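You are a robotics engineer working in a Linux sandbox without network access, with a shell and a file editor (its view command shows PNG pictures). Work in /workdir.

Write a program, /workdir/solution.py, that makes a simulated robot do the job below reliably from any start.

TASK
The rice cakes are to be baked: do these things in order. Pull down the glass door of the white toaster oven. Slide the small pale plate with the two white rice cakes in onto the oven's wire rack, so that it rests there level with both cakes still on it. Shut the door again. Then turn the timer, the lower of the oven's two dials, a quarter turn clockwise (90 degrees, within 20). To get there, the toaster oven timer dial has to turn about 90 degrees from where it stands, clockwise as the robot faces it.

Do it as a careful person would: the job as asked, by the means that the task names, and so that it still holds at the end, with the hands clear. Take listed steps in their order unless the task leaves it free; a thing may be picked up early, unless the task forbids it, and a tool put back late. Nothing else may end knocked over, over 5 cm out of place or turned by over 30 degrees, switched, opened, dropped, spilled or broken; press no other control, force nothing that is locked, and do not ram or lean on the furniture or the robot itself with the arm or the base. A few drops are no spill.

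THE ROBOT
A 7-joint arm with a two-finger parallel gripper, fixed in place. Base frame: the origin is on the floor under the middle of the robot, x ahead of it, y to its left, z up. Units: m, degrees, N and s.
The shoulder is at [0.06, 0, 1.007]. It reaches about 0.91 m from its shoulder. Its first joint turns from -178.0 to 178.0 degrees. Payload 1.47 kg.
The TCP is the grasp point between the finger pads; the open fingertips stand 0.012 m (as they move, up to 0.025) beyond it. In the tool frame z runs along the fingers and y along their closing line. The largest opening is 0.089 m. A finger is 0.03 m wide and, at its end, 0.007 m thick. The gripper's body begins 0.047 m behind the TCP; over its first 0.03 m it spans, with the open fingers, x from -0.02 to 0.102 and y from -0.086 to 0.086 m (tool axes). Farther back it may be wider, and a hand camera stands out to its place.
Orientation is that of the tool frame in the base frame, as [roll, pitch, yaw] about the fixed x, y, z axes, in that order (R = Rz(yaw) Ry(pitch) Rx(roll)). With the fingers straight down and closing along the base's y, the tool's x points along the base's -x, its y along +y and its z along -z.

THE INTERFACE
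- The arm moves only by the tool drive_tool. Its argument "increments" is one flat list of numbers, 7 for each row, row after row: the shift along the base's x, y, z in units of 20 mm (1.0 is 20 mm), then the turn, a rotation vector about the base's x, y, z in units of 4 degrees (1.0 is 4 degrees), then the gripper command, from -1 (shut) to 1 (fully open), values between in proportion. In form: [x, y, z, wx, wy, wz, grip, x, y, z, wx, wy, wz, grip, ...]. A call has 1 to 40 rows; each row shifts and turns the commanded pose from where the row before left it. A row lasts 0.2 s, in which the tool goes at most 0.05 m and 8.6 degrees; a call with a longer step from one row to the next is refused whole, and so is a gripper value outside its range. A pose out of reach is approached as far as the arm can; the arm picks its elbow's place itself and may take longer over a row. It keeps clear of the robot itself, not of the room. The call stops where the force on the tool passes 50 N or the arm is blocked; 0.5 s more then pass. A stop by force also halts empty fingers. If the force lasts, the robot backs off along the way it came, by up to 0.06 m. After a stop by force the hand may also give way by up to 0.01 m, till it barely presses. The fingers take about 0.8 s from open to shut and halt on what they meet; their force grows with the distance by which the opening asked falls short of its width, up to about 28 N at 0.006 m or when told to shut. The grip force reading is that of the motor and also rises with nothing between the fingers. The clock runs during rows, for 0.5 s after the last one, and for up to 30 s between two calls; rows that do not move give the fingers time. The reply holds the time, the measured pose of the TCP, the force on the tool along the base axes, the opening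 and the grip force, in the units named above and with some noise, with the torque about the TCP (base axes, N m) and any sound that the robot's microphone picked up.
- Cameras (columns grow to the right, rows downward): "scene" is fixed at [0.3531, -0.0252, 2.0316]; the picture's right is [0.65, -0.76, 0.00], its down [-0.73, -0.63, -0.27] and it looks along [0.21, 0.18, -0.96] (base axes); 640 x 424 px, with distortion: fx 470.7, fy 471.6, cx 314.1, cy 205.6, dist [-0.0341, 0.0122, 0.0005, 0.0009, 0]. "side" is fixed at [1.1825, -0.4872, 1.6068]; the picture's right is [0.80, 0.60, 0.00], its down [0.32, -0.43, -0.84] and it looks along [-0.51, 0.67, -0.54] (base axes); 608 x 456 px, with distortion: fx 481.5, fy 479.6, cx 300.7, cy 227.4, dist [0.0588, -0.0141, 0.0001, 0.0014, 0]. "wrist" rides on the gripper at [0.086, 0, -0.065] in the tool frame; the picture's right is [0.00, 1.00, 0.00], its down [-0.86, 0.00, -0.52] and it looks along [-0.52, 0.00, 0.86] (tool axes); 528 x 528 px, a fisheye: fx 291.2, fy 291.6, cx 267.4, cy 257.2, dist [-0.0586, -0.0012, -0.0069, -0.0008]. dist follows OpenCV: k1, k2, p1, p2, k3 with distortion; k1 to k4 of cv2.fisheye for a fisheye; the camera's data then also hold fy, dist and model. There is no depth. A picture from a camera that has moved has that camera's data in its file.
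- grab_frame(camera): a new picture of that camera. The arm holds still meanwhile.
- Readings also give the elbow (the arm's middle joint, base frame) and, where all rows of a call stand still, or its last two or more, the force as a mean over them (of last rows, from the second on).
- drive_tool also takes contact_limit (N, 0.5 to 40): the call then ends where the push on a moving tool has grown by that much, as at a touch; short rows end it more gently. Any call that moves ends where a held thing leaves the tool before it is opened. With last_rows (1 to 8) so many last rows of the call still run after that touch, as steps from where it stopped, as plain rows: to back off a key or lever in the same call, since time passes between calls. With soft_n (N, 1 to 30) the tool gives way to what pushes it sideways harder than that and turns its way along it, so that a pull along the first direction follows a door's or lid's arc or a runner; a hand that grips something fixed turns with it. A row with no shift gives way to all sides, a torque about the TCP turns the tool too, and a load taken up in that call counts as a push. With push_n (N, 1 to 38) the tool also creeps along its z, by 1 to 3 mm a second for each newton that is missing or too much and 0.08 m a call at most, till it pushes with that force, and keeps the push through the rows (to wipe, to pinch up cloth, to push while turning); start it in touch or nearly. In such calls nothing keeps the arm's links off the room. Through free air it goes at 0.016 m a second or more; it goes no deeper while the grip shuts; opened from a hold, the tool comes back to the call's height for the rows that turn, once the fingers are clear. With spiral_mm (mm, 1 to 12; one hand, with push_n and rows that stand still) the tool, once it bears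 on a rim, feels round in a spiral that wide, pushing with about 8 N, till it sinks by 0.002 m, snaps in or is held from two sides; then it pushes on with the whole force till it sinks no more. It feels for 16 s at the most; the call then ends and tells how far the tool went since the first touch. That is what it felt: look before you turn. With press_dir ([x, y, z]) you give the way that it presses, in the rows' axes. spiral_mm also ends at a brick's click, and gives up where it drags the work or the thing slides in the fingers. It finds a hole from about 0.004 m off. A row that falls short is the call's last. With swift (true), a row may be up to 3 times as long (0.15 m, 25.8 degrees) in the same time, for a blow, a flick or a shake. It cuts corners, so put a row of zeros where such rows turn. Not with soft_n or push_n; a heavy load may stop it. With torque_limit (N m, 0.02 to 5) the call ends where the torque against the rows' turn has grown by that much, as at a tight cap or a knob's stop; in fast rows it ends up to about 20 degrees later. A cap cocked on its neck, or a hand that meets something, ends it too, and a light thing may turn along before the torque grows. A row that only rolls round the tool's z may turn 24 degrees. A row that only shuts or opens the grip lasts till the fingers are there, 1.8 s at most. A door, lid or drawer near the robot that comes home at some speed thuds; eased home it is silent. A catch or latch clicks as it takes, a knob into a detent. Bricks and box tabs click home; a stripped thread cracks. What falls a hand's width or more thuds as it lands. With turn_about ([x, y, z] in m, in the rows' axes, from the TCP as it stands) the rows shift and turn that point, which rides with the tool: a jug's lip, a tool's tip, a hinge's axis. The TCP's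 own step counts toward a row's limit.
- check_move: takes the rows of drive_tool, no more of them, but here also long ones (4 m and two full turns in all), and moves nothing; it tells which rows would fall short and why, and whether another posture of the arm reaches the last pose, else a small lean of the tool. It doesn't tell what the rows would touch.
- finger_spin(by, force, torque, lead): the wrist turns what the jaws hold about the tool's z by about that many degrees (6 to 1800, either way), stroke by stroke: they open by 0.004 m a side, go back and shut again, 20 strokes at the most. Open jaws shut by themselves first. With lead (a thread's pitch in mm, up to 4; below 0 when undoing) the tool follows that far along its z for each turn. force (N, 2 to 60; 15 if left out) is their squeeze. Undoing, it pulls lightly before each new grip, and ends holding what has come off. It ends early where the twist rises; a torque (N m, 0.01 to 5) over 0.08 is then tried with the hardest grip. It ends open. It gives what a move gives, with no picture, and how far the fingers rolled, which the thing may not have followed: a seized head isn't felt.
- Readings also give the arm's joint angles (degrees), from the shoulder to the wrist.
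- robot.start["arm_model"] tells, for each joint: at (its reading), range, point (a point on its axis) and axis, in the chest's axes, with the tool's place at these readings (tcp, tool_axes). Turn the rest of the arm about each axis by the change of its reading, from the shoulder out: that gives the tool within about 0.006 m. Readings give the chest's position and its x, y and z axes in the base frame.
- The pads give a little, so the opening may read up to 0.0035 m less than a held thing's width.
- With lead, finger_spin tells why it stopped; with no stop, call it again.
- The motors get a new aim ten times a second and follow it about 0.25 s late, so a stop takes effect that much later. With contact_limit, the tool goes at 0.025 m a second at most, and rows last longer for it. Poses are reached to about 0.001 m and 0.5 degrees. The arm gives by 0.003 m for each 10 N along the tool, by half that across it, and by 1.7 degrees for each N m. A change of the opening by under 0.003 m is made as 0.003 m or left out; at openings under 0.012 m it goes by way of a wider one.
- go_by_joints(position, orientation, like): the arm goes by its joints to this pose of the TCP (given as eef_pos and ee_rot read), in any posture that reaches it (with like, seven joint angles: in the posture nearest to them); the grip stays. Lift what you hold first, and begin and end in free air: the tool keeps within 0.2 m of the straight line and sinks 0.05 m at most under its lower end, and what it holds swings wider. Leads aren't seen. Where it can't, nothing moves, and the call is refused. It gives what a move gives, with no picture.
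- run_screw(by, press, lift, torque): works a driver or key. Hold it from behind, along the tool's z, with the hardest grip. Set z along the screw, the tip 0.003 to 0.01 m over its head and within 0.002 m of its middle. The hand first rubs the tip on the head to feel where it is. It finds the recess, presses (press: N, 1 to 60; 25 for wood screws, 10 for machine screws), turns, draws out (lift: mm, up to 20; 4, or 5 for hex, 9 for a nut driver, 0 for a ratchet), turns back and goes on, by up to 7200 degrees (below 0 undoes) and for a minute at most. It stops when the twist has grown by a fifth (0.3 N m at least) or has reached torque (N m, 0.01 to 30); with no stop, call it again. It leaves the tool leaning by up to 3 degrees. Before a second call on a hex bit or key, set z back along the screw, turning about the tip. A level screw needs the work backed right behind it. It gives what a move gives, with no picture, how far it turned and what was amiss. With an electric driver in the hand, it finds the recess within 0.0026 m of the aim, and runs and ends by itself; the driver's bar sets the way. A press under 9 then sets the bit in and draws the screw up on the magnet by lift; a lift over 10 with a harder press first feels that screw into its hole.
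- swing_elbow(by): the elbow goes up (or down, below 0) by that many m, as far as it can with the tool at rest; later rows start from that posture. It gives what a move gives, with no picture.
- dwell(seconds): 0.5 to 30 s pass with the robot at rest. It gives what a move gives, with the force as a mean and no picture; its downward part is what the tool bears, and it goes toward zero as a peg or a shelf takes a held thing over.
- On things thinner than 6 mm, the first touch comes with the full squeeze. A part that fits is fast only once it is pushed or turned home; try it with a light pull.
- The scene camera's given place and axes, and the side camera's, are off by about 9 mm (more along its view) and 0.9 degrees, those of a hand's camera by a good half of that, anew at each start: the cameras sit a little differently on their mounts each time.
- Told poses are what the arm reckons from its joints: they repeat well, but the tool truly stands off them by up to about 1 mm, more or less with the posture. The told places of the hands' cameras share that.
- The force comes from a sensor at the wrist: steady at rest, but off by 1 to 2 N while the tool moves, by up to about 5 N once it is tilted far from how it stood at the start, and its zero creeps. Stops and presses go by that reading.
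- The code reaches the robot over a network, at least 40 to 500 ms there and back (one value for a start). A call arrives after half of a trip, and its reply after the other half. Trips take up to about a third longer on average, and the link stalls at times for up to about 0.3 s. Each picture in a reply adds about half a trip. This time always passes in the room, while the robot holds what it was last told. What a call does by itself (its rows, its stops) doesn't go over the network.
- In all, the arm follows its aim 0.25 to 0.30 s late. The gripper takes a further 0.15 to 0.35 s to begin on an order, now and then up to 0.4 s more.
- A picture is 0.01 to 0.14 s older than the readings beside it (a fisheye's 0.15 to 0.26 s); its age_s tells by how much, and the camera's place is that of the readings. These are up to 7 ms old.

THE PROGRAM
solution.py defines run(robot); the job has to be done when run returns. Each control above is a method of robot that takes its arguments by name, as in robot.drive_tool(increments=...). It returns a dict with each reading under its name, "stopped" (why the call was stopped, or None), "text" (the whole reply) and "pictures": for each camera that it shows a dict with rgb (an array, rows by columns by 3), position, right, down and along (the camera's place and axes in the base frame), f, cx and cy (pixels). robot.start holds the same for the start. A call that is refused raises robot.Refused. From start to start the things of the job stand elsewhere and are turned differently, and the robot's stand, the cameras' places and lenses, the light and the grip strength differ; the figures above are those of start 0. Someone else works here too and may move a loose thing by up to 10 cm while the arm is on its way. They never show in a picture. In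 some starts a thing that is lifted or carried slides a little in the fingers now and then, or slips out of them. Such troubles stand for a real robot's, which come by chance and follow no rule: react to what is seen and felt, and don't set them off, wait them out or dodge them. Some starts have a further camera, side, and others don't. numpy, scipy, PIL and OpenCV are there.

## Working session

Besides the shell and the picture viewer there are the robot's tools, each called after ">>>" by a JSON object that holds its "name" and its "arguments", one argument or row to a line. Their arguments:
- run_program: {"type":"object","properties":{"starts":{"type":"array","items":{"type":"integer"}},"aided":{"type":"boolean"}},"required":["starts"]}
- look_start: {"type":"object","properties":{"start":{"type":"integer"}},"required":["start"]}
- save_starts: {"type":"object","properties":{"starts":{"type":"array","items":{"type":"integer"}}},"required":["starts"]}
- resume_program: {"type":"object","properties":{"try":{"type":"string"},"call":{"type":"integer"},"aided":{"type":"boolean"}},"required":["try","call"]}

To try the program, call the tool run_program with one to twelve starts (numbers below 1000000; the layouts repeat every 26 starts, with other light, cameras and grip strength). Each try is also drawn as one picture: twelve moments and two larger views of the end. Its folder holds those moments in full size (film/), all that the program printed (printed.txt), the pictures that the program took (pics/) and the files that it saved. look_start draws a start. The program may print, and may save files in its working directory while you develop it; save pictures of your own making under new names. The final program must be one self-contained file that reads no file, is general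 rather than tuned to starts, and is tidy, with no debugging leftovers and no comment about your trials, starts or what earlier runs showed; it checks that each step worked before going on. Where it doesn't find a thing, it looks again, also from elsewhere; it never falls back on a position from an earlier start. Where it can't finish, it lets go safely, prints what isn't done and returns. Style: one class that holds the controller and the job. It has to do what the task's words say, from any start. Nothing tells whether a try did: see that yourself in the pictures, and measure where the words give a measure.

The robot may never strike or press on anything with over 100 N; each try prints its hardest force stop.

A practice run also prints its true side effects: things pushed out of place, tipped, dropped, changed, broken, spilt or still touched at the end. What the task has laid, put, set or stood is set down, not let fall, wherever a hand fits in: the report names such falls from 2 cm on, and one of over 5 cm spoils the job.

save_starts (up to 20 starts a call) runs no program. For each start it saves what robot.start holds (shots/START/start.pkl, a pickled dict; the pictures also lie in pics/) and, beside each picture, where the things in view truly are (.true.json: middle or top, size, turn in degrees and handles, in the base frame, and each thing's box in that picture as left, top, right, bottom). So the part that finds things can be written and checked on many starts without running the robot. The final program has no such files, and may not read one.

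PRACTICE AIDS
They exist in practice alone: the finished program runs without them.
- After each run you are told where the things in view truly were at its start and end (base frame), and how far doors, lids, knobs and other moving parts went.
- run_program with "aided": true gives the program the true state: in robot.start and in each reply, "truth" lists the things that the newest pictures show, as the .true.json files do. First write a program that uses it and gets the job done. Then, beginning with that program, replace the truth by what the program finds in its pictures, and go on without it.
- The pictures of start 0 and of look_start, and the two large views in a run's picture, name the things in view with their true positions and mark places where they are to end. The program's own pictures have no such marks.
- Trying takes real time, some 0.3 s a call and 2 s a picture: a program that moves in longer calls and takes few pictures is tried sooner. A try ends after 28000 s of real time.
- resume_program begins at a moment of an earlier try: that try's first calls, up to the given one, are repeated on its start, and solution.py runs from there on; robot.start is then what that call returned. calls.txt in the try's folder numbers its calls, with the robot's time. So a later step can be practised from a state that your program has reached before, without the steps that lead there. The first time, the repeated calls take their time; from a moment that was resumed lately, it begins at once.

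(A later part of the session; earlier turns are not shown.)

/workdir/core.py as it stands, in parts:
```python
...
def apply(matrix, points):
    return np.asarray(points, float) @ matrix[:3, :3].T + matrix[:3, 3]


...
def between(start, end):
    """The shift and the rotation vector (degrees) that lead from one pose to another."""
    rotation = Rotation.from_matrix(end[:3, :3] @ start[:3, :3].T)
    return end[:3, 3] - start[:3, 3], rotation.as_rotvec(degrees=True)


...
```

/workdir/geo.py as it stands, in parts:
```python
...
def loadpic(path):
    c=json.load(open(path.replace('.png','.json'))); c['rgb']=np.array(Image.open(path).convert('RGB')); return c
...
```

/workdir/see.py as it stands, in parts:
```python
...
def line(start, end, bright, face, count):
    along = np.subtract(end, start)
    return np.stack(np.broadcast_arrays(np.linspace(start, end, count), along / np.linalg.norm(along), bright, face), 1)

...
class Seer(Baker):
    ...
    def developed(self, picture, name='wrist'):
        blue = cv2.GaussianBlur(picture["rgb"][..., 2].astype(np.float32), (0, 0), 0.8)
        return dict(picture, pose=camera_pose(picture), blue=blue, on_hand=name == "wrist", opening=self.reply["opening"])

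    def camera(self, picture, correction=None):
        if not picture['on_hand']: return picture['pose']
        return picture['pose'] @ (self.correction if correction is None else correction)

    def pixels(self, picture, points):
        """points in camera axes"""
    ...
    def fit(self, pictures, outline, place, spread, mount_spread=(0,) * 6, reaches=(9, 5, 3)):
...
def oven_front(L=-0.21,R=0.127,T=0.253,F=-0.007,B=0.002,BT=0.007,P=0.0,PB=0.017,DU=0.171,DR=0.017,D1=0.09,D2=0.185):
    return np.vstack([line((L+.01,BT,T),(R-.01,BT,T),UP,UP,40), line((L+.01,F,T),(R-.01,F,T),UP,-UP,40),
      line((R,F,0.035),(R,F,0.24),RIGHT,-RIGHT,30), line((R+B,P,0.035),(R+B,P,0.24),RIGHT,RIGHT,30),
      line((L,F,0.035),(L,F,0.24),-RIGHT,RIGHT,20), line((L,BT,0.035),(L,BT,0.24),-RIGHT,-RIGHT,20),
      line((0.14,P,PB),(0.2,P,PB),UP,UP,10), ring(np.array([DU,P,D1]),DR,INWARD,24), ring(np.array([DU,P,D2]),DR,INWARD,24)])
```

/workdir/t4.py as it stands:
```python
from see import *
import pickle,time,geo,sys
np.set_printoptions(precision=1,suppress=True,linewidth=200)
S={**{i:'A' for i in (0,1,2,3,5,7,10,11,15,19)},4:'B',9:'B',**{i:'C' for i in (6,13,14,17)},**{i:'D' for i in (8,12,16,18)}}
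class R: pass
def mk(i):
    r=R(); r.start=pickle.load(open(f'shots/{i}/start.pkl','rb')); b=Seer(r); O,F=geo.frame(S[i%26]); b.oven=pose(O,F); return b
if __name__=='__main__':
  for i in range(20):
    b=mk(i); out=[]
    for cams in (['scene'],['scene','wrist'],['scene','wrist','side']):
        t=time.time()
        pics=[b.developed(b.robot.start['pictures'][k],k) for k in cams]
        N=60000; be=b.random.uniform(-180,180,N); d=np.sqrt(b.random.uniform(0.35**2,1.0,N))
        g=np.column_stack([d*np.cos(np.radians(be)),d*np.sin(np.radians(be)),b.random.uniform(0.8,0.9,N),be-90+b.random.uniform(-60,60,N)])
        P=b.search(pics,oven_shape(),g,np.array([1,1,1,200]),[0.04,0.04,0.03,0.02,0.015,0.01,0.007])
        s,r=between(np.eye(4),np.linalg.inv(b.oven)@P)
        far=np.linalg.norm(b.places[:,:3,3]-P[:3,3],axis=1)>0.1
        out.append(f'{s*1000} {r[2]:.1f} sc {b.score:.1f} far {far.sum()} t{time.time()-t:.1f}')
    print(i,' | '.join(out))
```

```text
25 run:go_by t=25.0 L=[ -53.7 -189.   388.4] F=[0.1 0.  0. ] T=[2. 0. 2.] o=88.8 q=[-16, -13, -40, 118, -27, 6, 67] 
26 run:go_by t=27.3 L=[ 125.5 -126.8  392.2] F=[ 0.1  0.3 -0.1] T=[-1.  0.  3.] o=88.8 q=[5, -32, -60, 107, -57, 43, 103] 
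27 run:go_by t=29.1 L=[343.6 -41.7 228.1] F=[0.2 0.5 0.1] T=[-8.  2. -1.] o=88.8 q=[29, -53, -82, 96, -91, 82, 142] 
29 run:dwell t=30.2 L=[343.3 -41.9 228.5] F=[0.3 0.5 0.1] T=[-7.  2.  0.] o=88.8 q=[29, -53, -82, 96, -91, 82, 142] mean force: [-0.37, -0.32, 0.17]
  TRUTH  door -0.0 plate [299. 140.  12.] tilt 0 dial 0.0

start 5: the program ran to its end; ended at 34 s after 30 calls; force stops 0; side effects: none; picture: runs/011_start5/film.png
truly, at the start (base frame, m): toaster oven door middle [0.564, 0.336, 0.988], turned to -0.0 degrees (shut 0.0, open 88.0); small plate middle [0.917, 0.071, 0.862], turned -21.0 degrees; toaster oven timer dial middle [0.703, 0.178, 0.94], turned to 0.0 degrees (shut 0.0, open 270.0); toaster oven temperature dial middle [0.703, 0.178, 1.035], turned to 0.0 degrees (shut 0.0, open 270.0)
truly, at the end (base frame, m): toaster oven door middle [0.564, 0.336, 0.988], turned to -0.0 degrees (shut 0.0, open 88.0); small plate middle [0.917, 0.071, 0.862], turned -21.0 degrees; toaster oven timer dial middle [0.703, 0.178, 0.94], turned to 0.0 degrees (shut 0.0, open 270.0); toaster oven temperature dial middle [0.703, 0.178, 1.035], turned to 0.0 degrees (shut 0.0, open 270.0); hard rice cake middle [0.893, 0.08, 0.862], turned -21.0 degrees; hard rice cake middle [0.936, 0.063, 0.862], turned -21.0 degrees; seasoning drawer middle [0.849, 0.255, 0.718], slid to 0.0 (shut 0.0, open 0.328); rice measuring cup middle [1.189, 0.114, 0.883], turned -45.0 degrees
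truly, parts that move: toaster oven door turns from 0 (shut) to 88 (open) degrees: -0 at the start, -0 to -0 on the way, -0 at the end; toaster oven timer dial turns from 0 (shut) to 270 (open) degrees: 0 at the start, 0 to 0 on the way, 0 at the end; toaster oven temperature dial turns from 0 (shut) to 270 (open) degrees: 0 at the start, 0 to 0 on the way, 0 at the end; seasoning drawer slides from 0 (shut) to 328 (open) mm: 0 at the start, 0 to 0 on the way, 0 at the end
26, 25, 110, 133, 40, 52, 11] 
4 run:go_by t=7.5 L=[  69.7 -236.   199.3] F=[-0.1  0.3 -0.1] T=[-0.7  0.7 -1. ] o=88.7 q=[-132, 44, 132, 152, 43, 30, -30] 
5 run:go_by t=9.9 L=[   1.6 -256.3  253.1] F=[-0.1  0.4  0. ] T=[-1.4 -0.  -1. ] o=88.7 q=[-135, 66, 152, 170, 42, 5, -70] 
7 run:dwell t=11.2 L=[   0.6 -255.4  253.1] F=[-0.1  0.4  0.2] T=[-4.9  0.7 -1. ] o=88.7 q=[-135, 66, 153, 170, 42, 5, -70] mean force: [0.08, 0.09, 0.1]
   PLAN -90 1.0 1 [-132.2   55.8  152.3  164.3  -41.4    7.6  -61.3]
9 run:go_by t=13.3 L=[ -22.5 -231.9  269. ] F=[0.  0.3 0.1] T=[-3.5  2.1  1. ] o=88.7 q=[-134, 61, 152, 167, -3, 6, -63] 
10 run:go_by t=15.1 L=[ -52.1 -214.3  259. ] F=[-0.2  0.2  0.3] T=[-4.9 -0.7 -3. ] o=88.7 q=[-131, 56, 151, 164, -45, 8, -59] 
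12 run:dwell t=16.4 L=[ -52.  -214.4  259.1] F=[-0.3 -0.   0.2] T=[-2.8 -1.4 -4. ] o=88.7 q=[-131, 56, 151, 164, -45, 8, -59] mean force: [-0.01, 0.19, 0.15]
   PLAN 90 1.0 1 [-112.8   54.3  113.3  136.1   20.2   38.5    0.9]
14 run:go_by t=18.2 L=[  61.6 -222.4  255.1] F=[-0.2  0.1  0.5] T=[-6.4  0.7  0. ] o=88.7 q=[-122, 56, 132, 150, -13, 23, -28] 
15 run:go_by t=19.8 L=[ 124.4 -230.2  246.4] F=[-0.1 -0.   0.1] T=[-0.7 -0.7 -4. ] o=88.7 q=[-112, 55, 113, 136, 19, 38, 2] 
17 run:dwell t=21.1 L=[ 124.9 -230.5  246.5] F=[-0.2  0.1  0.2] T=[-2.8 -0.  -3. ] o=88.7 q=[-112, 55, 113, 136, 19, 38, 2] mean force: [-0.02, 0.15, 0.17]
   PLAN 0 1.0 1 [-82.5  75.5  81.5 149.2 -12.1 -26.9 -71.4]
19 run:go_by t=23.1 L=[ 175.6 -187.2  170.6] F=[0.2 0.1 0. ] T=[0.  2.8 3. ] o=88.7 q=[-97, 65, 97, 142, 4, 6, -34] 
20 run:go_by t=24.7 L=[ 155.6 -154.4  107.3] F=[-0.2  0.1  0.1] T=[-2.1  0.7 -1. ] o=88.7 q=[-82, 74, 80, 149, -16, -27, -68] 
22 run:dwell t=26.0 L=[ 155.6 -154.4  107.4] F=[0.  0.  0.2] T=[-2.8  1.4  1. ] o=88.7 q=[-82, 74, 80, 149, -16, -27, -68] mean force: [-0.12, 0.07, 0.23]
   PLAN 90 1.0 1 [-144.6  -35.2  131.7   77.4   47.1   42.3   33. ]
24 run:go_by t=28.8 L=[ 372.6 -266.2  276.6] F=[-0.1  0.1  0.3] T=[-4.2  2.8  0. ] o=88.7 q=[-103, 38, 98, 125, 8, -4, -37] 
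25 run:go_by t=30.3 L=[ 373.6 -215.3  406.9] F=[-0.1 -0.3 -0.4] T=[ 6.4 -4.9  3. ] o=88.7 q=[-116, 2, 106, 101, 24, 19, 1] 
26 run:go_by t=31.9 L=[346.8 -45.  231. ] F=[-0.1  0.4  0.2] T=[-4.9  0.7  0. ] o=88.7 q=[-145, -35, 132, 77, 47, 43, 33] 
28 run:dwell t=33.3 L=[346.  -45.2 230.4] F=[-0.3  0.1  0.2] T=[-3.5 -0.7 -1. ] o=88.7 q=[-145, -35, 132, 78, 47, 42, 33] mean force: [-0.18, 0.09, 0.1]
  TRUTH  door -0.0 plate [398.1  61.5  12. ] tilt 0 dial 0.0

start 6: the program ran to its end; ended at 44 s after 39 calls; force stops 0; side effects: none; picture: runs/011_start6/film.png
truly, at the start (base frame, m): toaster oven door middle [0.352, 0.478, 0.988], turned to -0.0 degrees (shut 0.0, open 88.0); small plate middle [0.653, 0.312, 0.862], turned -159.0 degrees; toaster oven timer dial middle [0.491, 0.319, 0.94], turned to 0.0 degrees (shut 0.0, open 270.0); bottle cap middle [0.191, 0.686, 1.045], turned -45.0 degrees
truly, at the end (base frame, m): toaster oven door middle [0.352, 0.478, 0.988], turned to -0.0 degrees (shut 0.0, open 88.0); small plate middle [0.653, 0.312, 0.862], turned -159.0 degrees; toaster oven timer dial middle [0.491, 0.319, 0.94], turned to 0.0 degrees (shut 0.0, open 270.0); toaster oven temperature dial middle [0.491, 0.319, 1.035], turned to 0.0 degrees (shut 0.0, open 270.0); hard rice cake middle [0.634, 0.305, 0.862], turned -159.0 degrees; hard rice cake middle [0.677, 0.321, 0.862], turned -159.0 degrees; rice measuring cup middle [0.957, 0.236, 0.883], turned -45.0 degrees; seasoning drawer middle [0.637, 0.397, 0.718], slid to 0.0 (shut 0.0, open 0.328)
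truly, parts that move: toaster oven door turns from 0 (shut) to 88 (open) degrees: -0 at the start, -0 to -0 on the way, -0 at the end; toaster oven timer dial turns from 0 (shut) to 270 (open) degrees: 0 at the start, 0 to 0 on the way, 0 at the end; toaster oven temperature dial turns from 0 (shut) to 270 (open) degrees: 0 at the start, 0 to 0 on the way, 0 at the end; seasoning drawer slides from 0 (shut) to 328 (open) mm: 0 at the start, 0 to 0 on the way, 0 at the end
[ 0.5 -2.8 -3. ] T=[64.3 -2.1  7. ] o=88.8 q=[63, -59, 17, 161, -44, 33, -10] mean force: [-1.57, -2.3, -3.04]
   PLAN 90 1.0 1 [ 98.9 -82.9 -27.8 154.5 121.4 -42.4 -66.8]
17 run:go_by t=20.6 L=[-102.  -238.4  373.1] F=[ 0.1 -4.6 -2.7] T=[ 61.5  17.7 -36. ] o=88.8 q=[72, -65, 6, 160, -3, 13, -24] 
18 run:go_by t=22.2 L=[  -7.8 -235.6  480.1] F=[-1.2 -4.6 -4.1] T=[ 50.2  31.8 -58. ] o=88.8 q=[81, -71, -6, 158, 36, -6, -36] 
19 run:go_by t=23.8 L=[ 124.7 -202.   417.8] F=[-0.6 -4.7 -4.3] T=[ 60.1  14.8 -36. ] o=88.8 q=[85, -76, -16, 158, 76, -20, -47] 
20 run:go_by t=25.5 L=[ 119.8 -229.4  244.9] F=[ 0.1 -4.2 -2.7] T=[ 62.9  13.4 -25. ] o=88.8 q=[98, -83, -28, 155, 122, -42, -67] 
22 run:dwell t=26.6 L=[ 119.9 -229.1  245.3] F=[ 0.1 -4.5 -2.9] T=[ 67.9  14.1 -26. ] o=88.8 q=[98, -82, -28, 155, 122, -42, -67] mean force: [-2.96, -3.16, -2.76]
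   PLAN -45 1.0 2 [ 81.8 -56.8 -68.6 155.4 152.6   8.4 111.9]
24 run:go_by t=28.8 L=[ 100.5 -208.8  205.7] F=[ 0.1 -4.7 -2.3] T=[ 60.1  13.4 -34. ] o=88.8 q=[94, -76, -38, 155, 130, -29, -23] 
25 run:go_by t=30.5 L=[ 103.1 -186.7  176.3] F=[-0.2 -4.  -3. ] T=[ 65.1  19.8 -32. ] o=88.8 q=[90, -70, -48, 155, 138, -17, 21] 
26 run:go_by t=32.2 L=[ 135.  -163.1  149.4] F=[ 0.1 -4.5 -3.4] T=[ 68.6  16.3 -27. ] o=88.8 q=[86, -63, -59, 155, 145, -4, 66] 
27 run:go_by t=33.9 L=[ 199.6 -147.3  119.4] F=[ 0.2 -3.6 -3.7] T=[ 72.1   7.1 -10. ] o=88.8 q=[82, -56, -68, 155, 151, 8, 114] 
29 run:dwell t=35.0 L=[ 199.3 -147.1  119.8] F=[ 0.1 -3.9 -3.4] T=[ 68.6   4.9 -13. ] o=88.8 q=[82, -56, -68, 155, 151, 8, 114] mean force: [-2.72, -2.82, -3.43]
   PLAN 90 1.0 1 [ 58.  -11.3 -37.1 124.8 -29.8  26.8  97.8]
31 run:go_by t=36.8 L=[ 275.7 -124.4  161.1] F=[-0.2 -3.7 -3.8] T=[ 72.8   4.9 -16. ] o=88.8 q=[76, -46, -61, 150, 113, 14, 113] 
32 run:go_by t=38.3 L=[ 310.4 -101.4  210. ] F=[ 0.1 -4.1 -3.5] T=[ 74.2   7.8 -16. ] o=88.8 q=[70, -36, -54, 143, 81, 18, 107] 
33 run:go_by t=39.9 L=[316.6 -79.8 236.3] F=[ 0.7 -3.5 -2.7] T=[65.8 10.6 -1. ] o=88.8 q=[68, -30, -50, 137, 41, 18, 106] 
34 run:go_by t=41.3 L=[323.1 -60.  236.3] F=[ 0.8 -2.7 -2.1] T=[53.   7.8  7. ] o=88.8 q=[60, -19, -41, 131, 10, 23, 99] 
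35 run:go_by t=42.9 L=[344.2 -42.4 228.6] F=[ 0.4 -0.7 -1.8] T=[24.7 -6.4  5. ] o=88.8 q=[54, -11, -33, 125, -28, 26, 97] 
37 run:dwell t=44.0 L=[343.9 -42.6 228.6] F=[ 0.6 -0.6 -1.9] T=[23.3 -3.5  6. ] o=88.8 q=[54, -11, -33, 125, -28, 26, 97] mean force: [-0.13, -0.83, -1.85]
  TRUTH  door -0.0 plate [290.6  95.5  12. ] tilt 0 dial 0.0

start 8: the program ran to its end; ended at 42 s after 32 calls; force stops 0; side effects: none; picture: runs/011_start8/film.png
truly, at the start (base frame, m): toaster oven door middle [0.548, -0.494, 0.988], turned to -0.0 degrees (shut 0.0, open 88.0); small plate middle [0.264, -0.895, 0.862], turned -57.0 degrees; toaster oven timer dial middle [0.39, -0.632, 0.94], turned to 0.0 degrees (shut 0.0, open 270.0)
truly, at the end (base frame, m): toaster oven door middle [0.548, -0.494, 0.988], turned to -0.0 degrees (shut 0.0, open 88.0); small plate middle [0.264, -0.895, 0.862], turned -57.0 degrees; toaster oven timer dial middle [0.39, -0.632, 0.94], turned to 0.0 degrees (shut 0.0, open 270.0); toaster oven temperature dial middle [0.39, -0.632, 1.035], turned to 0.0 degrees (shut 0.0, open 270.0); hard rice cake middle [0.25, -0.874, 0.862], turned -57.0 degrees; hard rice cake middle [0.275, -0.912, 0.862], turned -57.0 degrees; seasoning drawer middle [0.467, -0.778, 0.718], slid to 0.0 (shut 0.0, open 0.328)
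truly, parts that move: toaster oven door turns from 0 (shut) to 88 (open) degrees: -0 at the start, -0 to -0 on the way, -0 at the end; toaster oven timer dial turns from 0 (shut) to 270 (open) degrees: 0 at the start, 0 to 0 on the way, 0 at the end; toaster oven temperature dial turns from 0 (shut) to 270 (open) degrees: 0 at the start, 0 to 0 on the way, 0 at the end; seasoning drawer slides from 0 (shut) to 328 (open) mm: 0 at the start, 0 to 0 on the way, 0 at the end; kitchen timer minute key slides from 0 (shut) to 2 (open) mm: -0 at the start, -0 to -0 on the way, -0 at the end; kitchen timer seconds key slides from 0 (shut) to 2 (open) mm: -0 at the start, -0 to -0 on the way, -0 at the end; kitchen timer start key slides from 0 (shut) to 2 (open) mm: -0 at the start, -0 to -0 on the way, -0 at the end; rice cooker stop button slides from 0 (shut) to 2 (open) mm: -0 at the start, -0 to -0 on the way, -0 at the end
, 10, 161, -52, -37, 42] mean force: [-0.1, -0.21, -0.16]
   PLAN -90 1.0 1 [ -91.5  -29.4   30.1  133.9 -111.4  -18.3   40.3]
8 run:go_by t=11.7 L=[ -50.9 -233.9  240.6] F=[ 0.1 -0.  -0.3] T=[3.5 3.5 1. ] o=88.8 q=[-82, -29, 16, 148, -81, -26, 39] 
9 run:go_by t=13.4 L=[ -50.7 -212.2  256.3] F=[-0.4  0.1 -0.4] T=[ 2.1  0.7 -4. ] o=88.8 q=[-93, -30, 31, 135, -108, -19, 37] 
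11 run:dwell t=15.2 L=[ -50.1 -212.1  256.4] F=[ 0.1 -0.1 -0.2] T=[2.1 2.1 1. ] o=88.8 q=[-93, -30, 31, 135, -108, -19, 37] mean force: [-0.14, 0.04, -0.27]
   PLAN 90 1.0 1 [-122.     7.2   28.5  120.2  -99.4  -59.3  141.4]
13 run:go_by t=17.8 L=[  -6.9 -203.7  235.3] F=[ 0.1 -0.  -0.1] T=[-0.   1.4  0. ] o=88.8 q=[-100, -17, 28, 130, -106, -32, 72] 
14 run:go_by t=19.6 L=[  49.3 -207.4  234.1] F=[ 0.4  0.5 -0.4] T=[-0.7  4.9  3. ] o=88.8 q=[-105, -5, 22, 125, -103, -45, 107] 
15 run:go_by t=21.5 L=[ 120.4 -228.6  246.2] F=[ 0.2  0.4 -0.4] T=[2.1 3.5 2. ] o=88.8 q=[-119, 7, 25, 120, -99, -60, 142] 
17 run:dwell t=23.3 L=[ 120.3 -228.6  246.2] F=[-0.   0.3 -0.2] T=[-0.   1.4 -1. ] o=88.8 q=[-119, 7, 25, 120, -99, -60, 141] mean force: [0.06, -0.18, -0.21]
   PLAN 0 1.0 1 [-98.9  31.   24.5 139.7 -26.  -64.6  -6.2]
19 run:go_by t=25.8 L=[ 113.1 -191.1  247. ] F=[ 0.4  0.1 -0.6] T=[4.9 4.9 2. ] o=88.8 q=[-116, 13, 27, 125, -81, -61, 104] 
20 run:go_by t=27.6 L=[ 122.8 -163.6  227. ] F=[ 0.1  0.3 -0.3] T=[2.1 2.1 2. ] o=88.8 q=[-108, 19, 24, 130, -63, -62, 68] 
21 run:go_by t=29.4 L=[ 139.7 -147.8  178.9] F=[-0.1  0.  -0.5] T=[ 4.9  2.1 -1. ] o=88.8 q=[-100, 24, 20, 135, -44, -64, 32] 
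22 run:go_by t=31.2 L=[ 154.8 -151.5  103.9] F=[-0.   0.1 -0.3] T=[ 2.1  2.1 -2. ] o=88.8 q=[-97, 31, 22, 140, -26, -66, -5] 
24 run:dwell t=33.0 L=[ 154.7 -151.3  104.5] F=[-0.1 -0.1 -0.1] T=[ 1.4  1.4 -3. ] o=88.8 q=[-97, 31, 22, 140, -26, -66, -5] mean force: [-0.01, 0.03, -0.22]
   PLAN 90 1.0 1 [-39.4  41.  -54.2  73.6  43.3  41.6  49.6]
26 run:go_by t=35.5 L=[ 351.3 -130.2   37.8] F=[ 0.1 -0.4 -0.3] T=[5.7 1.4 2. ] o=88.8 q=[-77, 34, -4, 118, -4, -30, 14] 
27 run:go_by t=37.3 L=[ 436.2 -121.4   94.2] F=[ 0.1 -0.2  0. ] T=[3.5 0.7 2. ] o=88.8 q=[-58, 38, -30, 96, 22, 6, 30] 
28 run:go_by t=39.1 L=[344.8 -42.4 228.8] F=[-0.1 -0.4 -0.2] T=[ 5.7 -0.   1. ] o=88.8 q=[-39, 41, -55, 73, 44, 42, 50] 
30 run:dwell t=40.9 L=[344.4 -42.1 228.8] F=[-0.1 -0.2  0. ] T=[ 2.8 -0.   0. ] o=88.8 q=[-39, 41, -55, 73, 44, 42, 50] mean force: [-0.1, 0.14, -0.08]
  TRUTH  door -0.0 plate [446.2  82.7  12. ] tilt 0 dial 0.0

start 9: the program ran to its end; ended at 33 s after 31 calls; force stops 0; side effects: none; picture: runs/011_start9/film.png
truly, at the start (base frame, m): toaster oven door middle [0.388, -0.687, 0.988], turned to -0.0 degrees (shut 0.0, open 88.0); small plate middle [0.052, -0.812, 0.862], turned 157.0 degrees; toaster oven timer dial middle [0.178, -0.673, 0.94], turned to 0.0 degrees (shut 0.0, open 270.0)
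truly, at the end (base frame, m): toaster oven door middle [0.388, -0.687, 0.988], turned to -0.0 degrees (shut 0.0, open 88.0); small plate middle [0.052, -0.812, 0.862], turned 157.0 degrees; toaster oven timer dial middle [0.178, -0.673, 0.94], turned to 0.0 degrees (shut 0.0, open 270.0); toaster oven temperature dial middle [0.178, -0.673, 1.035], turned to 0.0 degrees (shut 0.0, open 270.0); hard rice cake middle [0.034, -0.804, 0.862], turned 157.0 degrees; hard rice cake middle [0.077, -0.822, 0.862], turned 156.0 degrees; rice measuring cup middle [-0.21, -0.873, 0.883], turned 180.0 degrees; seasoning drawer middle [0.13, -0.831, 0.718], slid to 0.0 (shut 0.0, open 0.328)
truly, parts that move: toaster oven door turns from 0 (shut) to 88 (open) degrees: -0 at the start, -0 to -0 on the way, -0 at the end; toaster oven timer dial turns from 0 (shut) to 270 (open) degrees: 0 at the start, 0 to 0 on the way, 0 at the end; toaster oven temperature dial turns from 0 (shut) to 270 (open) degrees: 0 at the start, 0 to 0 on the way, 0 at the end; seasoning drawer slides from 0 (shut) to 328 (open) mm: 0 at the start, 0 to 0 on the way, 0 at the end
-253.6  249. ] F=[ 1.7 -1.9  0.6] T=[-2.  7. 20.] o=88.7 q=[-28, -17, -12, 136, -97, 49, 115] mean force: [-1.54, 1.84, 0.7]
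   PLAN -90 1.0 1 [-29.8  -1.7 -11.  115.9 -73.8  51.   20.4]
7 run:go_by t=8.0 L=[ -14.1 -237.1  254.2] F=[ 1.6 -1.8  0.6] T=[-1.  8. 19.] o=88.7 q=[-28, -12, -13, 129, -89, 50, 83] 
8 run:go_by t=9.4 L=[ -30.8 -223.3  257.4] F=[ 1.5 -1.6  0.8] T=[-2. 10. 19.] o=88.7 q=[-27, -7, -13, 123, -82, 50, 52] 
9 run:go_by t=10.9 L=[ -49.7 -211.4  256.9] F=[ 1.5 -1.5  1. ] T=[-2. 11. 19.] o=88.7 q=[-27, -2, -14, 116, -74, 51, 20] 
11 run:dwell t=12.2 L=[ -49.3 -211.4  256.6] F=[ 1.4 -1.6  0.9] T=[-1. 11. 17.] o=88.7 q=[-27, -2, -14, 116, -74, 51, 20] mean force: [-1.39, 1.57, 0.86]
   PLAN 90 1.0 1 [-75.8 -23.5   2.1 157.1 -12.2 -22.5  92.5]
13 run:go_by t=14.2 L=[  -6.7 -242.4  192.9] F=[ 0.4 -1.6  0.6] T=[ 9.  2. -4.] o=88.7 q=[-51, -13, -7, 136, -44, 14, 57] 
14 run:go_by t=15.7 L=[ 120.3 -228.3  246.2] F=[ 0.7 -2.2  0.4] T=[ 4.  1. -4.] o=88.7 q=[-72, -24, 0, 157, -9, -22, 89] 
16 run:dwell t=17.0 L=[ 120.2 -228.2  245.9] F=[ 0.8 -2.   0.4] T=[ 5.  2. -4.] o=88.7 q=[-73, -24, 0, 157, -9, -22, 89] mean force: [-0.84, 2.08, 0.45]
   PLAN 0 1.0 1 [-60.2  28.3   1.6 139.9  39.2 -71.6  -8.2]
18 run:go_by t=18.9 L=[ 113.  -179.9  220.2] F=[ 1.  -2.2  0.6] T=[0. 1. 1.] o=88.7 q=[-67, -6, -1, 151, 7, -39, 56] 
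19 run:go_by t=20.5 L=[ 127.4 -149.   168.6] F=[ 1.2 -2.   0.5] T=[-1.  3.  9.] o=88.7 q=[-64, 11, 1, 146, 23, -55, 24] 
20 run:go_by t=22.0 L=[ 154.2 -151.   104.1] F=[ 1.5 -2.   0.8] T=[-7.  5. 21.] o=88.7 q=[-58, 28, -1, 140, 39, -71, -8] 
22 run:dwell t=23.3 L=[ 154.4 -151.   104.1] F=[ 1.6 -2.   0.7] T=[-6.  5. 22.] o=88.7 q=[-58, 28, -1, 140, 39, -71, -7] mean force: [-1.58, 1.97, 0.71]
   PLAN 90 0.96 1 [ 29.3 -55.1 -80.4  95.8 -93.3  83.9 141.6]
24 run:go_by t=25.2 L=[ -47.6 -144.9  265.4] F=[ 0.8 -2.4  0.4] T=[  1.  -1. -11.] o=88.7 q=[-37, 7, -19, 129, 7, -32, 29] 
25 run:go_by t=26.9 L=[ -53.1 -190.1  388.8] F=[ 0.3 -2.3  0.2] T=[  8.  -2. -18.] o=88.7 q=[-16, -13, -38, 118, -25, 7, 66] 
26 run:go_by t=29.2 L=[ 125.7 -127.3  391.7] F=[ 0.8 -1.8  0.8] T=[6. 4. 1.] o=88.7 q=[5, -32, -60, 107, -57, 43, 103] 
27 run:go_by t=30.9 L=[344.1 -42.2 227.9] F=[ 1.1 -0.6  0.6] T=[ 3. 15.  9.] o=88.7 q=[29, -53, -82, 96, -91, 82, 142] 
29 run:dwell t=32.1 L=[343.4 -42.2 228.6] F=[ 1.  -0.5  0.7] T=[ 0. 16.  8.] o=88.7 q=[29, -53, -82, 96, -91, 82, 142] mean force: [-1.02, 0.56, 0.72]
  TRUTH  door -0.0 plate [298. 125.  12.] tilt 0 dial 0.0

start 13: the program ran to its end; ended at 51 s after 38 calls; force stops 0; side effects: none; picture: runs/011_start13/film.png
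truly, at the start (base frame, m): toaster oven door middle [0.352, 0.478, 0.988], turned to -0.0 degrees (shut 0.0, open 88.0); small plate middle [0.751, 0.263, 0.862], turned 112.0 degrees; toaster oven timer dial middle [0.491, 0.319, 0.94], turned to 0.0 degrees (shut 0.0, open 270.0); toaster oven temperature dial middle [0.491, 0.319, 1.035], turned to 0.0 degrees (shut 0.0, open 270.0)
truly, at the end (base frame, m): toaster oven door middle [0.352, 0.478, 0.988], turned to -0.0 degrees (shut 0.0, open 88.0); small plate middle [0.751, 0.263, 0.862], turned 112.0 degrees; toaster oven timer dial middle [0.491, 0.319, 0.94], turned to 0.0 degrees (shut 0.0, open 270.0); toaster oven temperature dial middle [0.491, 0.319, 1.035], turned to 0.0 degrees (shut 0.0, open 270.0); hard rice cake middle [0.76, 0.24, 0.862], turned 112.0 degrees; hard rice cake middle [0.743, 0.282, 0.862], turned 112.0 degrees; rice measuring cup middle [0.907, 0.186, 0.883], turned -45.0 degrees; seasoning drawer middle [0.637, 0.397, 0.718], slid to 0.0 (shut 0.0, open 0.328)
truly, parts that move: toaster oven door turns from 0 (shut) to 88 (open) degrees: -0 at the start, -0 to -0 on the way, -0 at the end; toaster oven timer dial turns from 0 (shut) to 270 (open) degrees: 0 at the start, 0 to 0 on the way, 0 at the end; toaster oven temperature dial turns from 0 (shut) to 270 (open) degrees: 0 at the start, 0 to 0 on the way, 0 at the end; seasoning drawer slides from 0 (shut) to 328 (open) mm: 0 at the start, 0 to 0 on the way, 0 at the end; rice cooker stop button slides from 0 (shut) to 2 (open) mm: -0 at the start, -0 to -0 on the way, -0 at the end; rice cooker start button slides from 0 (shut) to 2 (open) mm: -0 at the start, -0 to -0 on the way, -0 at the end
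, -67, 19, 30] 
13 run:go_by t=20.1 L=[ -49.8 -212.1  256.8] F=[-0.7  0.4  0.2] T=[ -5.7  -4.2 -10. ] o=88.8 q=[62, -60, 17, 162, -43, 32, -11] 
15 run:dwell t=21.6 L=[ -49.7 -212.2  256.8] F=[-0.4  0.4  0.2] T=[-4.9 -2.1 -6. ] o=88.8 q=[62, -60, 17, 162, -43, 32, -11] mean force: [-0.13, 0.72, 0.33]
   PLAN 90 0.96 1 [ -5.  -75.1   9.  169.5  77.4  68.9  -4.2]
17 run:go_by t=24.0 L=[  83.2 -228.6  192.2] F=[-0.6  0.3  0. ] T=[-3.5 -6.4 -5. ] o=88.8 q=[40, -65, 14, 164, -3, 44, -9] 
18 run:go_by t=25.8 L=[ 105.9 -251.5  167.8] F=[-0.1 -0.  -0.1] T=[ 0.7 -2.1 -1. ] o=88.8 q=[18, -70, 11, 167, 37, 56, -6] 
19 run:go_by t=27.6 L=[ 120.8 -227.8  246.5] F=[-0.2  0.4  0.2] T=[-4.2 -2.8 -1. ] o=88.8 q=[-5, -75, 9, 169, 78, 69, -4] 
21 run:dwell t=29.2 L=[ 120.6 -227.8  245.8] F=[-0.4  0.5  0. ] T=[-2.8 -2.8 -2. ] o=88.8 q=[-5, -75, 9, 169, 78, 69, -4] mean force: [0.08, 0.57, 0.21]
   PLAN -45 1.0 2 [  8.1   7.8  -9.3 165.9 -55.6 -72.8 -33.6]
23 run:go_by t=31.6 L=[ 293.3 -263.2  147. ] F=[-0.6  0.1  0.4] T=[-4.9 -4.9 -5. ] o=88.8 q=[-1, -54, 4, 168, 44, 33, -11] 
24 run:go_by t=33.3 L=[ 389.6 -254.3  138. ] F=[-0.6  0.1  0. ] T=[-0.  -5.7 -6. ] o=88.8 q=[1, -34, 0, 168, 12, -2, -19] 
25 run:go_by t=35.0 L=[ 348.9 -169.7  133.1] F=[-1.   0.3  0.2] T=[ -3.5  -4.9 -12. ] o=88.8 q=[5, -13, -4, 167, -21, -37, -27] 
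26 run:go_by t=36.8 L=[ 197.7 -147.5  119.7] F=[-0.8  1.   0.2] T=[-6.4 -3.5 -8. ] o=88.8 q=[6, 8, -7, 166, -56, -72, -34] 
28 run:dwell t=38.4 L=[ 198.  -147.5  120. ] F=[-0.5  0.5  0.2] T=[-3.5 -2.1 -6. ] o=88.8 q=[6, 8, -7, 166, -56, -72, -34] mean force: [0.03, 0.75, 0.27]
   PLAN 90 1.0 1 [ -2.3  13.8  33.2  86.5 152.7 -45.3 -82.9]
30 run:go_by t=40.8 L=[386.3 -92.7 211.5] F=[-0.9  0.5  0.8] T=[ -9.2   4.9 -17. ] o=88.8 q=[9, 9, -5, 150, -15, -68, -42] 
31 run:go_by t=42.6 L=[ 512.2 -128.7  291.8] F=[-0.6  0.6  0.3] T=[ -3.5   9.2 -15. ] o=88.8 q=[4, 10, 8, 134, 27, -62, -53] 
32 run:go_by t=44.5 L=[ 549.4 -178.9  286. ] F=[-0.9  0.4  0.4] T=[-1.4  7.1 -8. ] o=88.8 q=[2, 11, 16, 119, 69, -56, -62] 
33 run:go_by t=46.3 L=[ 490.1 -151.7  227.3] F=[-0.6  0.4  0.1] T=[-2.1 -2.1 -5. ] o=88.8 q=[2, 13, 22, 102, 111, -50, -73] 
34 run:go_by t=48.1 L=[344.6 -41.4 228.9] F=[-0.8  0.2  0.4] T=[-4.2 -4.2 -5. ] o=88.8 q=[-3, 14, 35, 87, 152, -45, -82] 
36 run:dwell t=49.7 L=[345.3 -41.6 228.7] F=[-0.4  0.   0.2] T=[-0.7 -3.5 -4. ] o=88.8 q=[-4, 14, 35, 87, 152, -45, -82] mean force: [-0.18, 0.44, 0.09]
  TRUTH  door -0.0 plate [394.6 130.1  12. ] tilt 0 dial 0.0

start 14: the program ran to its end; ended at 48 s after 39 calls; force stops 0; side effects: none; picture: runs/011_start14/film.png
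truly, at the start (base frame, m): toaster oven door middle [0.352, 0.478, 0.988], turned to -0.0 degrees (shut 0.0, open 88.0); small plate middle [0.755, 0.268, 0.862], turned 106.0 degrees; toaster oven timer dial middle [0.491, 0.319, 0.94], turned to 0.0 degrees (shut 0.0, open 270.0); toaster oven temperature dial middle [0.491, 0.319, 1.035], turned to 0.0 degrees (shut 0.0, open 270.0)
truly, at the end (base frame, m): toaster oven door middle [0.352, 0.478, 0.988], turned to -0.0 degrees (shut 0.0, open 88.0); small plate middle [0.755, 0.268, 0.862], turned 106.0 degrees; toaster oven timer dial middle [0.491, 0.319, 0.94], turned to 0.0 degrees (shut 0.0, open 270.0); toaster oven temperature dial middle [0.491, 0.319, 1.035], turned to 0.0 degrees (shut 0.0, open 270.0); hard rice cake middle [0.762, 0.243, 0.862], turned 106.0 degrees; hard rice cake middle [0.749, 0.288, 0.862], turned 106.0 degrees; seasoning drawer middle [0.637, 0.397, 0.718], slid to 0.0 (shut 0.0, open 0.328); rice measuring cup middle [0.972, 0.174, 0.883], turned -45.0 degrees
truly, parts that move: toaster oven door turns from 0 (shut) to 88 (open) degrees: -0 at the start, -0 to -0 on the way, -0 at the end; toaster oven timer dial turns from 0 (shut) to 270 (open) degrees: 0 at the start, 0 to 0 on the way, 0 at the end; toaster oven temperature dial turns from 0 (shut) to 270 (open) degrees: 0 at the start, 0 to 0 on the way, 0 at the end; kitchen timer minute key slides from 0 (shut) to 2 (open) mm: -0 at the start, -0 to -0 on the way, -0 at the end; seasoning drawer slides from 0 (shut) to 328 (open) mm: 0 at the start, 0 to 0 on the way, 0 at the end; rice cooker stop button slides from 0 (shut) to 2 (open) mm: -0 at the start, -0 to -0 on the way, -0 at the end; kitchen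 timer seconds key slides from 0 (shut) to 2 (open) mm: -0 at the start, -0 to -0 on the way, -0 at the end; kitchen timer start key slides from 0 (shut) to 2 (open) mm: -0 at the start, -0 to -0 on the way, -0 at the end
, -65, 18, 162, -62, 15, 25] 
14 run:go_by t=20.2 L=[ -50.2 -211.4  255.6] F=[ 2.7 -0.4 -1.6] T=[24.  14.1 36. ] o=88.8 q=[62, -59, 17, 162, -43, 32, -10] 
16 run:dwell t=21.5 L=[ -50.4 -211.6  256.7] F=[ 2.5  0.  -1.4] T=[17.7 14.8 33. ] o=88.8 q=[62, -59, 17, 162, -43, 32, -10] mean force: [1.76, -1.72, -1.53]
   PLAN 90 0.96 1 [ -4.7 -75.1   9.3 169.5  77.7  68.4  -4.2]
18 run:go_by t=23.6 L=[  82.8 -228.5  191.6] F=[ 1.2 -0.9 -1.5] T=[24.   8.5 13. ] o=88.8 q=[40, -64, 14, 164, -2, 44, -9] 
19 run:go_by t=25.3 L=[ 106.7 -251.4  167.9] F=[ 1.1 -0.5 -1.8] T=[21.2 18.4  7. ] o=88.8 q=[18, -70, 11, 167, 37, 56, -6] 
20 run:go_by t=27.0 L=[ 121.3 -228.1  246.1] F=[ 2.5  0.6 -1.7] T=[19.8 22.6 35. ] o=88.8 q=[-4, -75, 9, 169, 78, 68, -4] 
22 run:dwell t=28.3 L=[ 121.1 -228.1  245.6] F=[ 2.8  0.6 -1.8] T=[19.8 24.  38. ] o=88.8 q=[-4, -75, 9, 170, 78, 68, -4] mean force: [2.26, -1.49, -1.94]
   PLAN -45 1.0 2 [  8.2   7.9  -9.1 165.8 -55.3 -72.9 -33.7]
24 run:go_by t=30.4 L=[ 293.8 -261.7  149.5] F=[ 1.3 -0.6 -1.5] T=[21.9 10.6 15. ] o=88.8 q=[0, -54, 4, 168, 44, 32, -11] 
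25 run:go_by t=32.0 L=[ 388.  -251.8  139.6] F=[ 1.1 -1.  -0.6] T=[15.6  7.1 17. ] o=88.8 q=[2, -34, 0, 168, 12, -2, -19] 
26 run:go_by t=33.8 L=[ 347.8 -168.9  134.3] F=[ 2.  -0.6 -1. ] T=[14.8  7.8 25. ] o=88.8 q=[6, -13, -5, 167, -22, -37, -26] 
27 run:go_by t=35.4 L=[ 197.8 -147.1  120.4] F=[ 2.8  0.6 -1.4] T=[17.  12.7 41. ] o=88.8 q=[7, 8, -7, 166, -55, -72, -34] 
29 run:dwell t=36.7 L=[ 197.9 -147.1  120.3] F=[ 2.7  0.7 -1.1] T=[12.7 11.3 40. ] o=88.8 q=[6, 8, -7, 166, -55, -72, -34] mean force: [2.49, -1.58, -1.24]
   PLAN 90 1.0 1 [ -3.1  14.1  34.5  86.5 151.6 -45.4 -82. ]
31 run:go_by t=38.8 L=[383.8 -92.5 212.8] F=[2.6 0.4 0.1] T=[-0.7  0.7 31. ] o=88.8 q=[4, 9, 2, 150, -14, -67, -44] 
32 run:go_by t=40.5 L=[ 508.6 -125.9  291. ] F=[2.1 1.1 1.5] T=[-11.3  17.    1. ] o=88.8 q=[4, 10, 8, 134, 27, -61, -53] 
33 run:go_by t=42.3 L=[ 546.6 -174.4  285.7] F=[1.1 1.1 2.1] T=[ -9.9  33.9 -13. ] o=88.8 q=[3, 11, 16, 119, 69, -56, -62] 
34 run:go_by t=44.0 L=[ 489.  -149.3  228.3] F=[0.8 0.1 1.3] T=[-4.2 21.2  2. ] o=88.8 q=[3, 13, 22, 102, 111, -50, -73] 
35 run:go_by t=45.8 L=[344.9 -41.6 228.8] F=[ 1.1 -0.7 -0.8] T=[14.8  7.8 12. ] o=88.8 q=[-3, 14, 35, 86, 151, -46, -82] 
37 run:dwell t=47.2 L=[345.2 -41.7 228.8] F=[ 1.3 -0.7 -0.6] T=[13.4 12.  15. ] o=88.8 q=[-3, 14, 35, 86, 151, -46, -82] mean force: [0.28, -1.35, -0.71]
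  TRUTH  door -0.0 plate [394.6 135.8  12. ] tilt 0 dial 0.0

start 16: the program ran to its end; ended at 38 s after 32 calls; force stops 0; side effects: none; picture: runs/011_start16/film.png
truly, at the start (base frame, m): toaster oven door middle [0.548, -0.494, 0.988], turned to -0.0 degrees (shut 0.0, open 88.0); small plate middle [0.401, -0.832, 0.862], turned 125.0 degrees; toaster oven timer dial middle [0.39, -0.632, 0.94], turned to 0.0 degrees (shut 0.0, open 270.0)
truly, at the end (base frame, m): toaster oven door middle [0.548, -0.494, 0.988], turned to -0.0 degrees (shut 0.0, open 88.0); small plate middle [0.401, -0.832, 0.862], turned 125.0 degrees; toaster oven timer dial middle [0.39, -0.632, 0.94], turned to 0.0 degrees (shut 0.0, open 270.0); toaster oven temperature dial middle [0.39, -0.632, 1.035], turned to 0.0 degrees (shut 0.0, open 270.0); hard rice cake middle [0.389, -0.815, 0.862], turned 125.0 degrees; hard rice cake middle [0.416, -0.853, 0.862], turned 125.0 degrees; seasoning drawer middle [0.467, -0.778, 0.718], slid to 0.0 (shut 0.0, open 0.328)
truly, parts that move: toaster oven door turns from 0 (shut) to 88 (open) degrees: -0 at the start, -0 to -0 on the way, -0 at the end; toaster oven timer dial turns from 0 (shut) to 270 (open) degrees: 0 at the start, 0 to 0 on the way, 0 at the end; toaster oven temperature dial turns from 0 (shut) to 270 (open) degrees: 0 at the start, 0 to 0 on the way, 0 at the end; seasoning drawer slides from 0 (shut) to 328 (open) mm: 0 at the start, 0 to 0 on the way, 0 at the end; kitchen timer minute key slides from 0 (shut) to 2 (open) mm: -0 at the start, -0 to -0 on the way, -0 at the end; kitchen timer seconds key slides from 0 (shut) to 2 (open) mm: -0 at the start, -0 to -0 on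 the way, -0 at the end; kitchen timer start key slides from 0 (shut) to 2 (open) mm: -0 at the start, -0 to -0 on the way, -0 at the end; rice cooker stop button slides from 0 (shut) to 2 (open) mm: -0 at the start, -0 to -0 on the way, -0 at the end
 -0.62]
   PLAN -90 1.0 1 [ -90.9  -29.    29.6  133.6 -112.2  -18.2   41. ]
8 run:go_by t=12.1 L=[ -50.7 -234.1  237.4] F=[-0.8  0.6 -0.6] T=[  4.2  -5.7 -10. ] o=88.8 q=[-82, -28, 16, 147, -83, -26, 41] 
9 run:go_by t=13.6 L=[ -48.7 -211.6  257. ] F=[-0.8  0.1 -0.8] T=[ 12.   -7.8 -13. ] o=88.8 q=[-91, -29, 29, 135, -109, -18, 37] 
11 run:dwell t=15.0 L=[ -48.7 -211.8  256.8] F=[-1.   0.1 -0.7] T=[  9.2  -7.8 -13. ] o=88.8 q=[-91, -29, 29, 135, -109, -18, 38] mean force: [0.75, 0.49, -0.64]
   PLAN 90 1.0 1 [-122.2    7.2   28.6  120.5  -99.2  -59.2  141.3]
13 run:go_by t=17.1 L=[  -5.4 -204.6  233. ] F=[-0.7  0.3 -0.5] T=[  5.7  -5.7 -10. ] o=88.8 q=[-99, -17, 27, 130, -107, -31, 73] 
14 run:go_by t=18.8 L=[  49.9 -208.1  230.9] F=[-0.9  0.4 -0.7] T=[ 6.4 -4.9 -8. ] o=88.8 q=[-104, -5, 21, 125, -103, -45, 107] 
15 run:go_by t=20.4 L=[ 121.  -229.3  245. ] F=[-0.9  0.4 -0.2] T=[  4.9  -3.5 -10. ] o=88.8 q=[-118, 7, 24, 121, -99, -60, 141] 
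17 run:dwell t=21.9 L=[ 120.9 -228.7  244.7] F=[-0.8  0.4 -0.7] T=[ 7.1 -1.4 -9. ] o=88.8 q=[-118, 7, 24, 121, -99, -60, 141] mean force: [0.9, 0.38, -0.7]
   PLAN 0 1.0 1 [-99.1  31.2  24.6 139.6 -26.1 -64.7  -6.2]
19 run:go_by t=24.0 L=[ 113.2 -191.8  245.8] F=[-0.9  0.5 -0.9] T=[ 12.7   1.4 -10. ] o=88.8 q=[-115, 13, 26, 126, -81, -61, 104] 
20 run:go_by t=25.6 L=[ 123.5 -164.1  225.6] F=[-1.1  0.5 -0.7] T=[  9.9   1.4 -13. ] o=88.8 q=[-110, 19, 26, 130, -63, -62, 67] 
21 run:go_by t=27.4 L=[ 141.4 -148.4  178.1] F=[-1.1  0.6 -0.9] T=[ 14.1  -0.  -17. ] o=88.8 q=[-102, 25, 23, 135, -44, -64, 31] 
22 run:go_by t=29.1 L=[ 155.6 -151.7  104. ] F=[-1.1  0.4 -0.5] T=[  8.5  -4.2 -16. ] o=88.8 q=[-97, 31, 22, 139, -27, -65, -4] 
24 run:dwell t=30.5 L=[ 155.8 -151.6  104.5] F=[-1.3  0.4 -0.4] T=[  7.1  -4.2 -18. ] o=88.8 q=[-97, 31, 22, 139, -27, -65, -4] mean force: [1.15, 0.59, -0.56]
   PLAN 90 1.0 1 [-39.   41.1 -54.7  73.9  43.6  41.5  49.6]
26 run:go_by t=32.6 L=[ 352.7 -131.8   37.3] F=[-0.9  0.1 -0.6] T=[  7.1 -12.7 -13. ] o=88.8 q=[-78, 34, -4, 118, -4, -30, 14] 
27 run:go_by t=34.2 L=[ 437.4 -123.    93.1] F=[-1.  -0.3 -0.5] T=[  7.8 -14.8  -3. ] o=88.8 q=[-58, 38, -29, 96, 21, 6, 31] 
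28 run:go_by t=36.0 L=[344.4 -42.1 228.6] F=[-0.5 -0.2 -0.1] T=[ 5.7 -5.7 -1. ] o=88.8 q=[-39, 41, -55, 74, 44, 42, 50] 
30 run:dwell t=37.5 L=[344.6 -42.3 227.7] F=[-0.2 -0.1 -0.4] T=[ 5.7 -4.2  0. ] o=88.8 q=[-39, 41, -55, 74, 44, 42, 49] mean force: [0.12, 0.26, -0.3]
  TRUTH  door -0.0 plate [304.8 135.1  12. ] tilt 0 dial 0.0
```

```bash
cd /workdir; cat > t6.py <<'E'
from t4 import *
import glob
from PIL import Image, ImageDraw
def pics(b,d): return [b.developed(geo.loadpic(f)) for f in sorted(glob.glob(d+'/pics/*_wrist.png'))[1:]]
MS=(0.004,)*3+(0.5,)*3
def overlay(b,P,place,corr,name,z=2):
    ims=[]
    for picture,points,normals,found in b.matches:
        im=Image.fromarray(picture['rgb']).resize((528*z,528*z),Image.BICUBIC); D=ImageDraw.Draw(im)
        px=b.pixels(picture,apply(np.linalg.inv(b.camera(picture,corr))@place,points))[0]
        for p,f in zip(px,found):
            p=(p+.5)*z; f=(f+.5)*z; D.line([*p,*(p+(f-p)*5)],fill=(0,255,0)); D.ellipse([p[0]-1,p[1]-1,p[0]+1,p[1]+1],fill=(255,0,0))
        ims.append(im)
    W=Image.new('RGB',(528*z*2,528*z*((len(ims)+1)//2)))
    for j,im in enumerate(ims): W.paste(im,(j%2*528*z,j//2*528*z))
    W.save(name)
if __name__=='__main__':
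  for i in (1,3,4,5,6,8,9,13,14,16):
    b=mk(i); P=pics(b,f'runs/011_start{i}')[:4]; t=time.time()
    place,corr,sup=b.fit(P,oven_front(),b.oven,(.02,.02,.02,0,0,2),MS)
    s,r=between(np.eye(4),np.linalg.inv(b.oven)@place); s2,r2=between(np.eye(4),corr)
    print(i,s*1000,round(r[2],2),'corr',s2*1000,r2,'sup',round(sup,2),'mad',np.median(np.abs(b.misses)).round(2),round(time.time()-t,1))
    if i==6: overlay(b,P,place,corr,'pics/m1.png')
E
python t6.py
```

```text
1 [ 4.5 -1.8 -6.4] 1.31 corr [ 7.4  0.1 -1.1] [ 0.1 -0.8 -0.6] sup 0.86 mad 0.41 0.2
3 [ 4.1 -0.9 -5.3] 1.26 corr [9.4 3.5 1.1] [-0.1 -1.3 -0.8] sup 0.84 mad 0.35 0.2
4 [ 5.2 -0.6 -5.7] 1.22 corr [ 5.6 -2.4  5.4] [-0.6 -0.5 -0.5] sup 0.88 mad 0.34 0.2
5 [ 4.4 -2.  -6.1] 2.27 corr [ -1.2   0.8 -19.1] [-1.  -0.7 -0.6] sup 0.75 mad 0.4 0.2
6 [ 3.4 -2.3 -6.3] 1.08 corr [4.4 4.6 6.4] [-0.5 -0.6 -0.7] sup 0.84 mad 0.38 0.2
8 [ 5.1 -2.5 -5.7] 1.53 corr [10.   0.8 -3.7] [-0.7 -1.3 -1.2] sup 0.83 mad 0.4 0.2
9 [ 4.7 -1.6 -5.6] 1.27 corr [ 7.4 -3.5 -2.6] [-0.  -0.3 -0.7] sup 0.88 mad 0.4 0.2
13 [ 3.7 -2.6 -5.9] 1.09 corr [7.7 5.3 1.1] [-0.1 -0.2 -0.2] sup 0.88 mad 0.26 0.1
14 [ 4.9 -2.5 -4.2] 1.35 corr [ 2.   2.4 -0.5] [-0.3 -0.3 -0.9] sup 0.86 mad 0.39 0.2
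16 [ 5.3 -1.5 -5.3] 1.16 corr [ 7.4  0.6 -4.9] [-0.4 -0.8 -0.9] sup 0.86 mad 0.38 0.2
```

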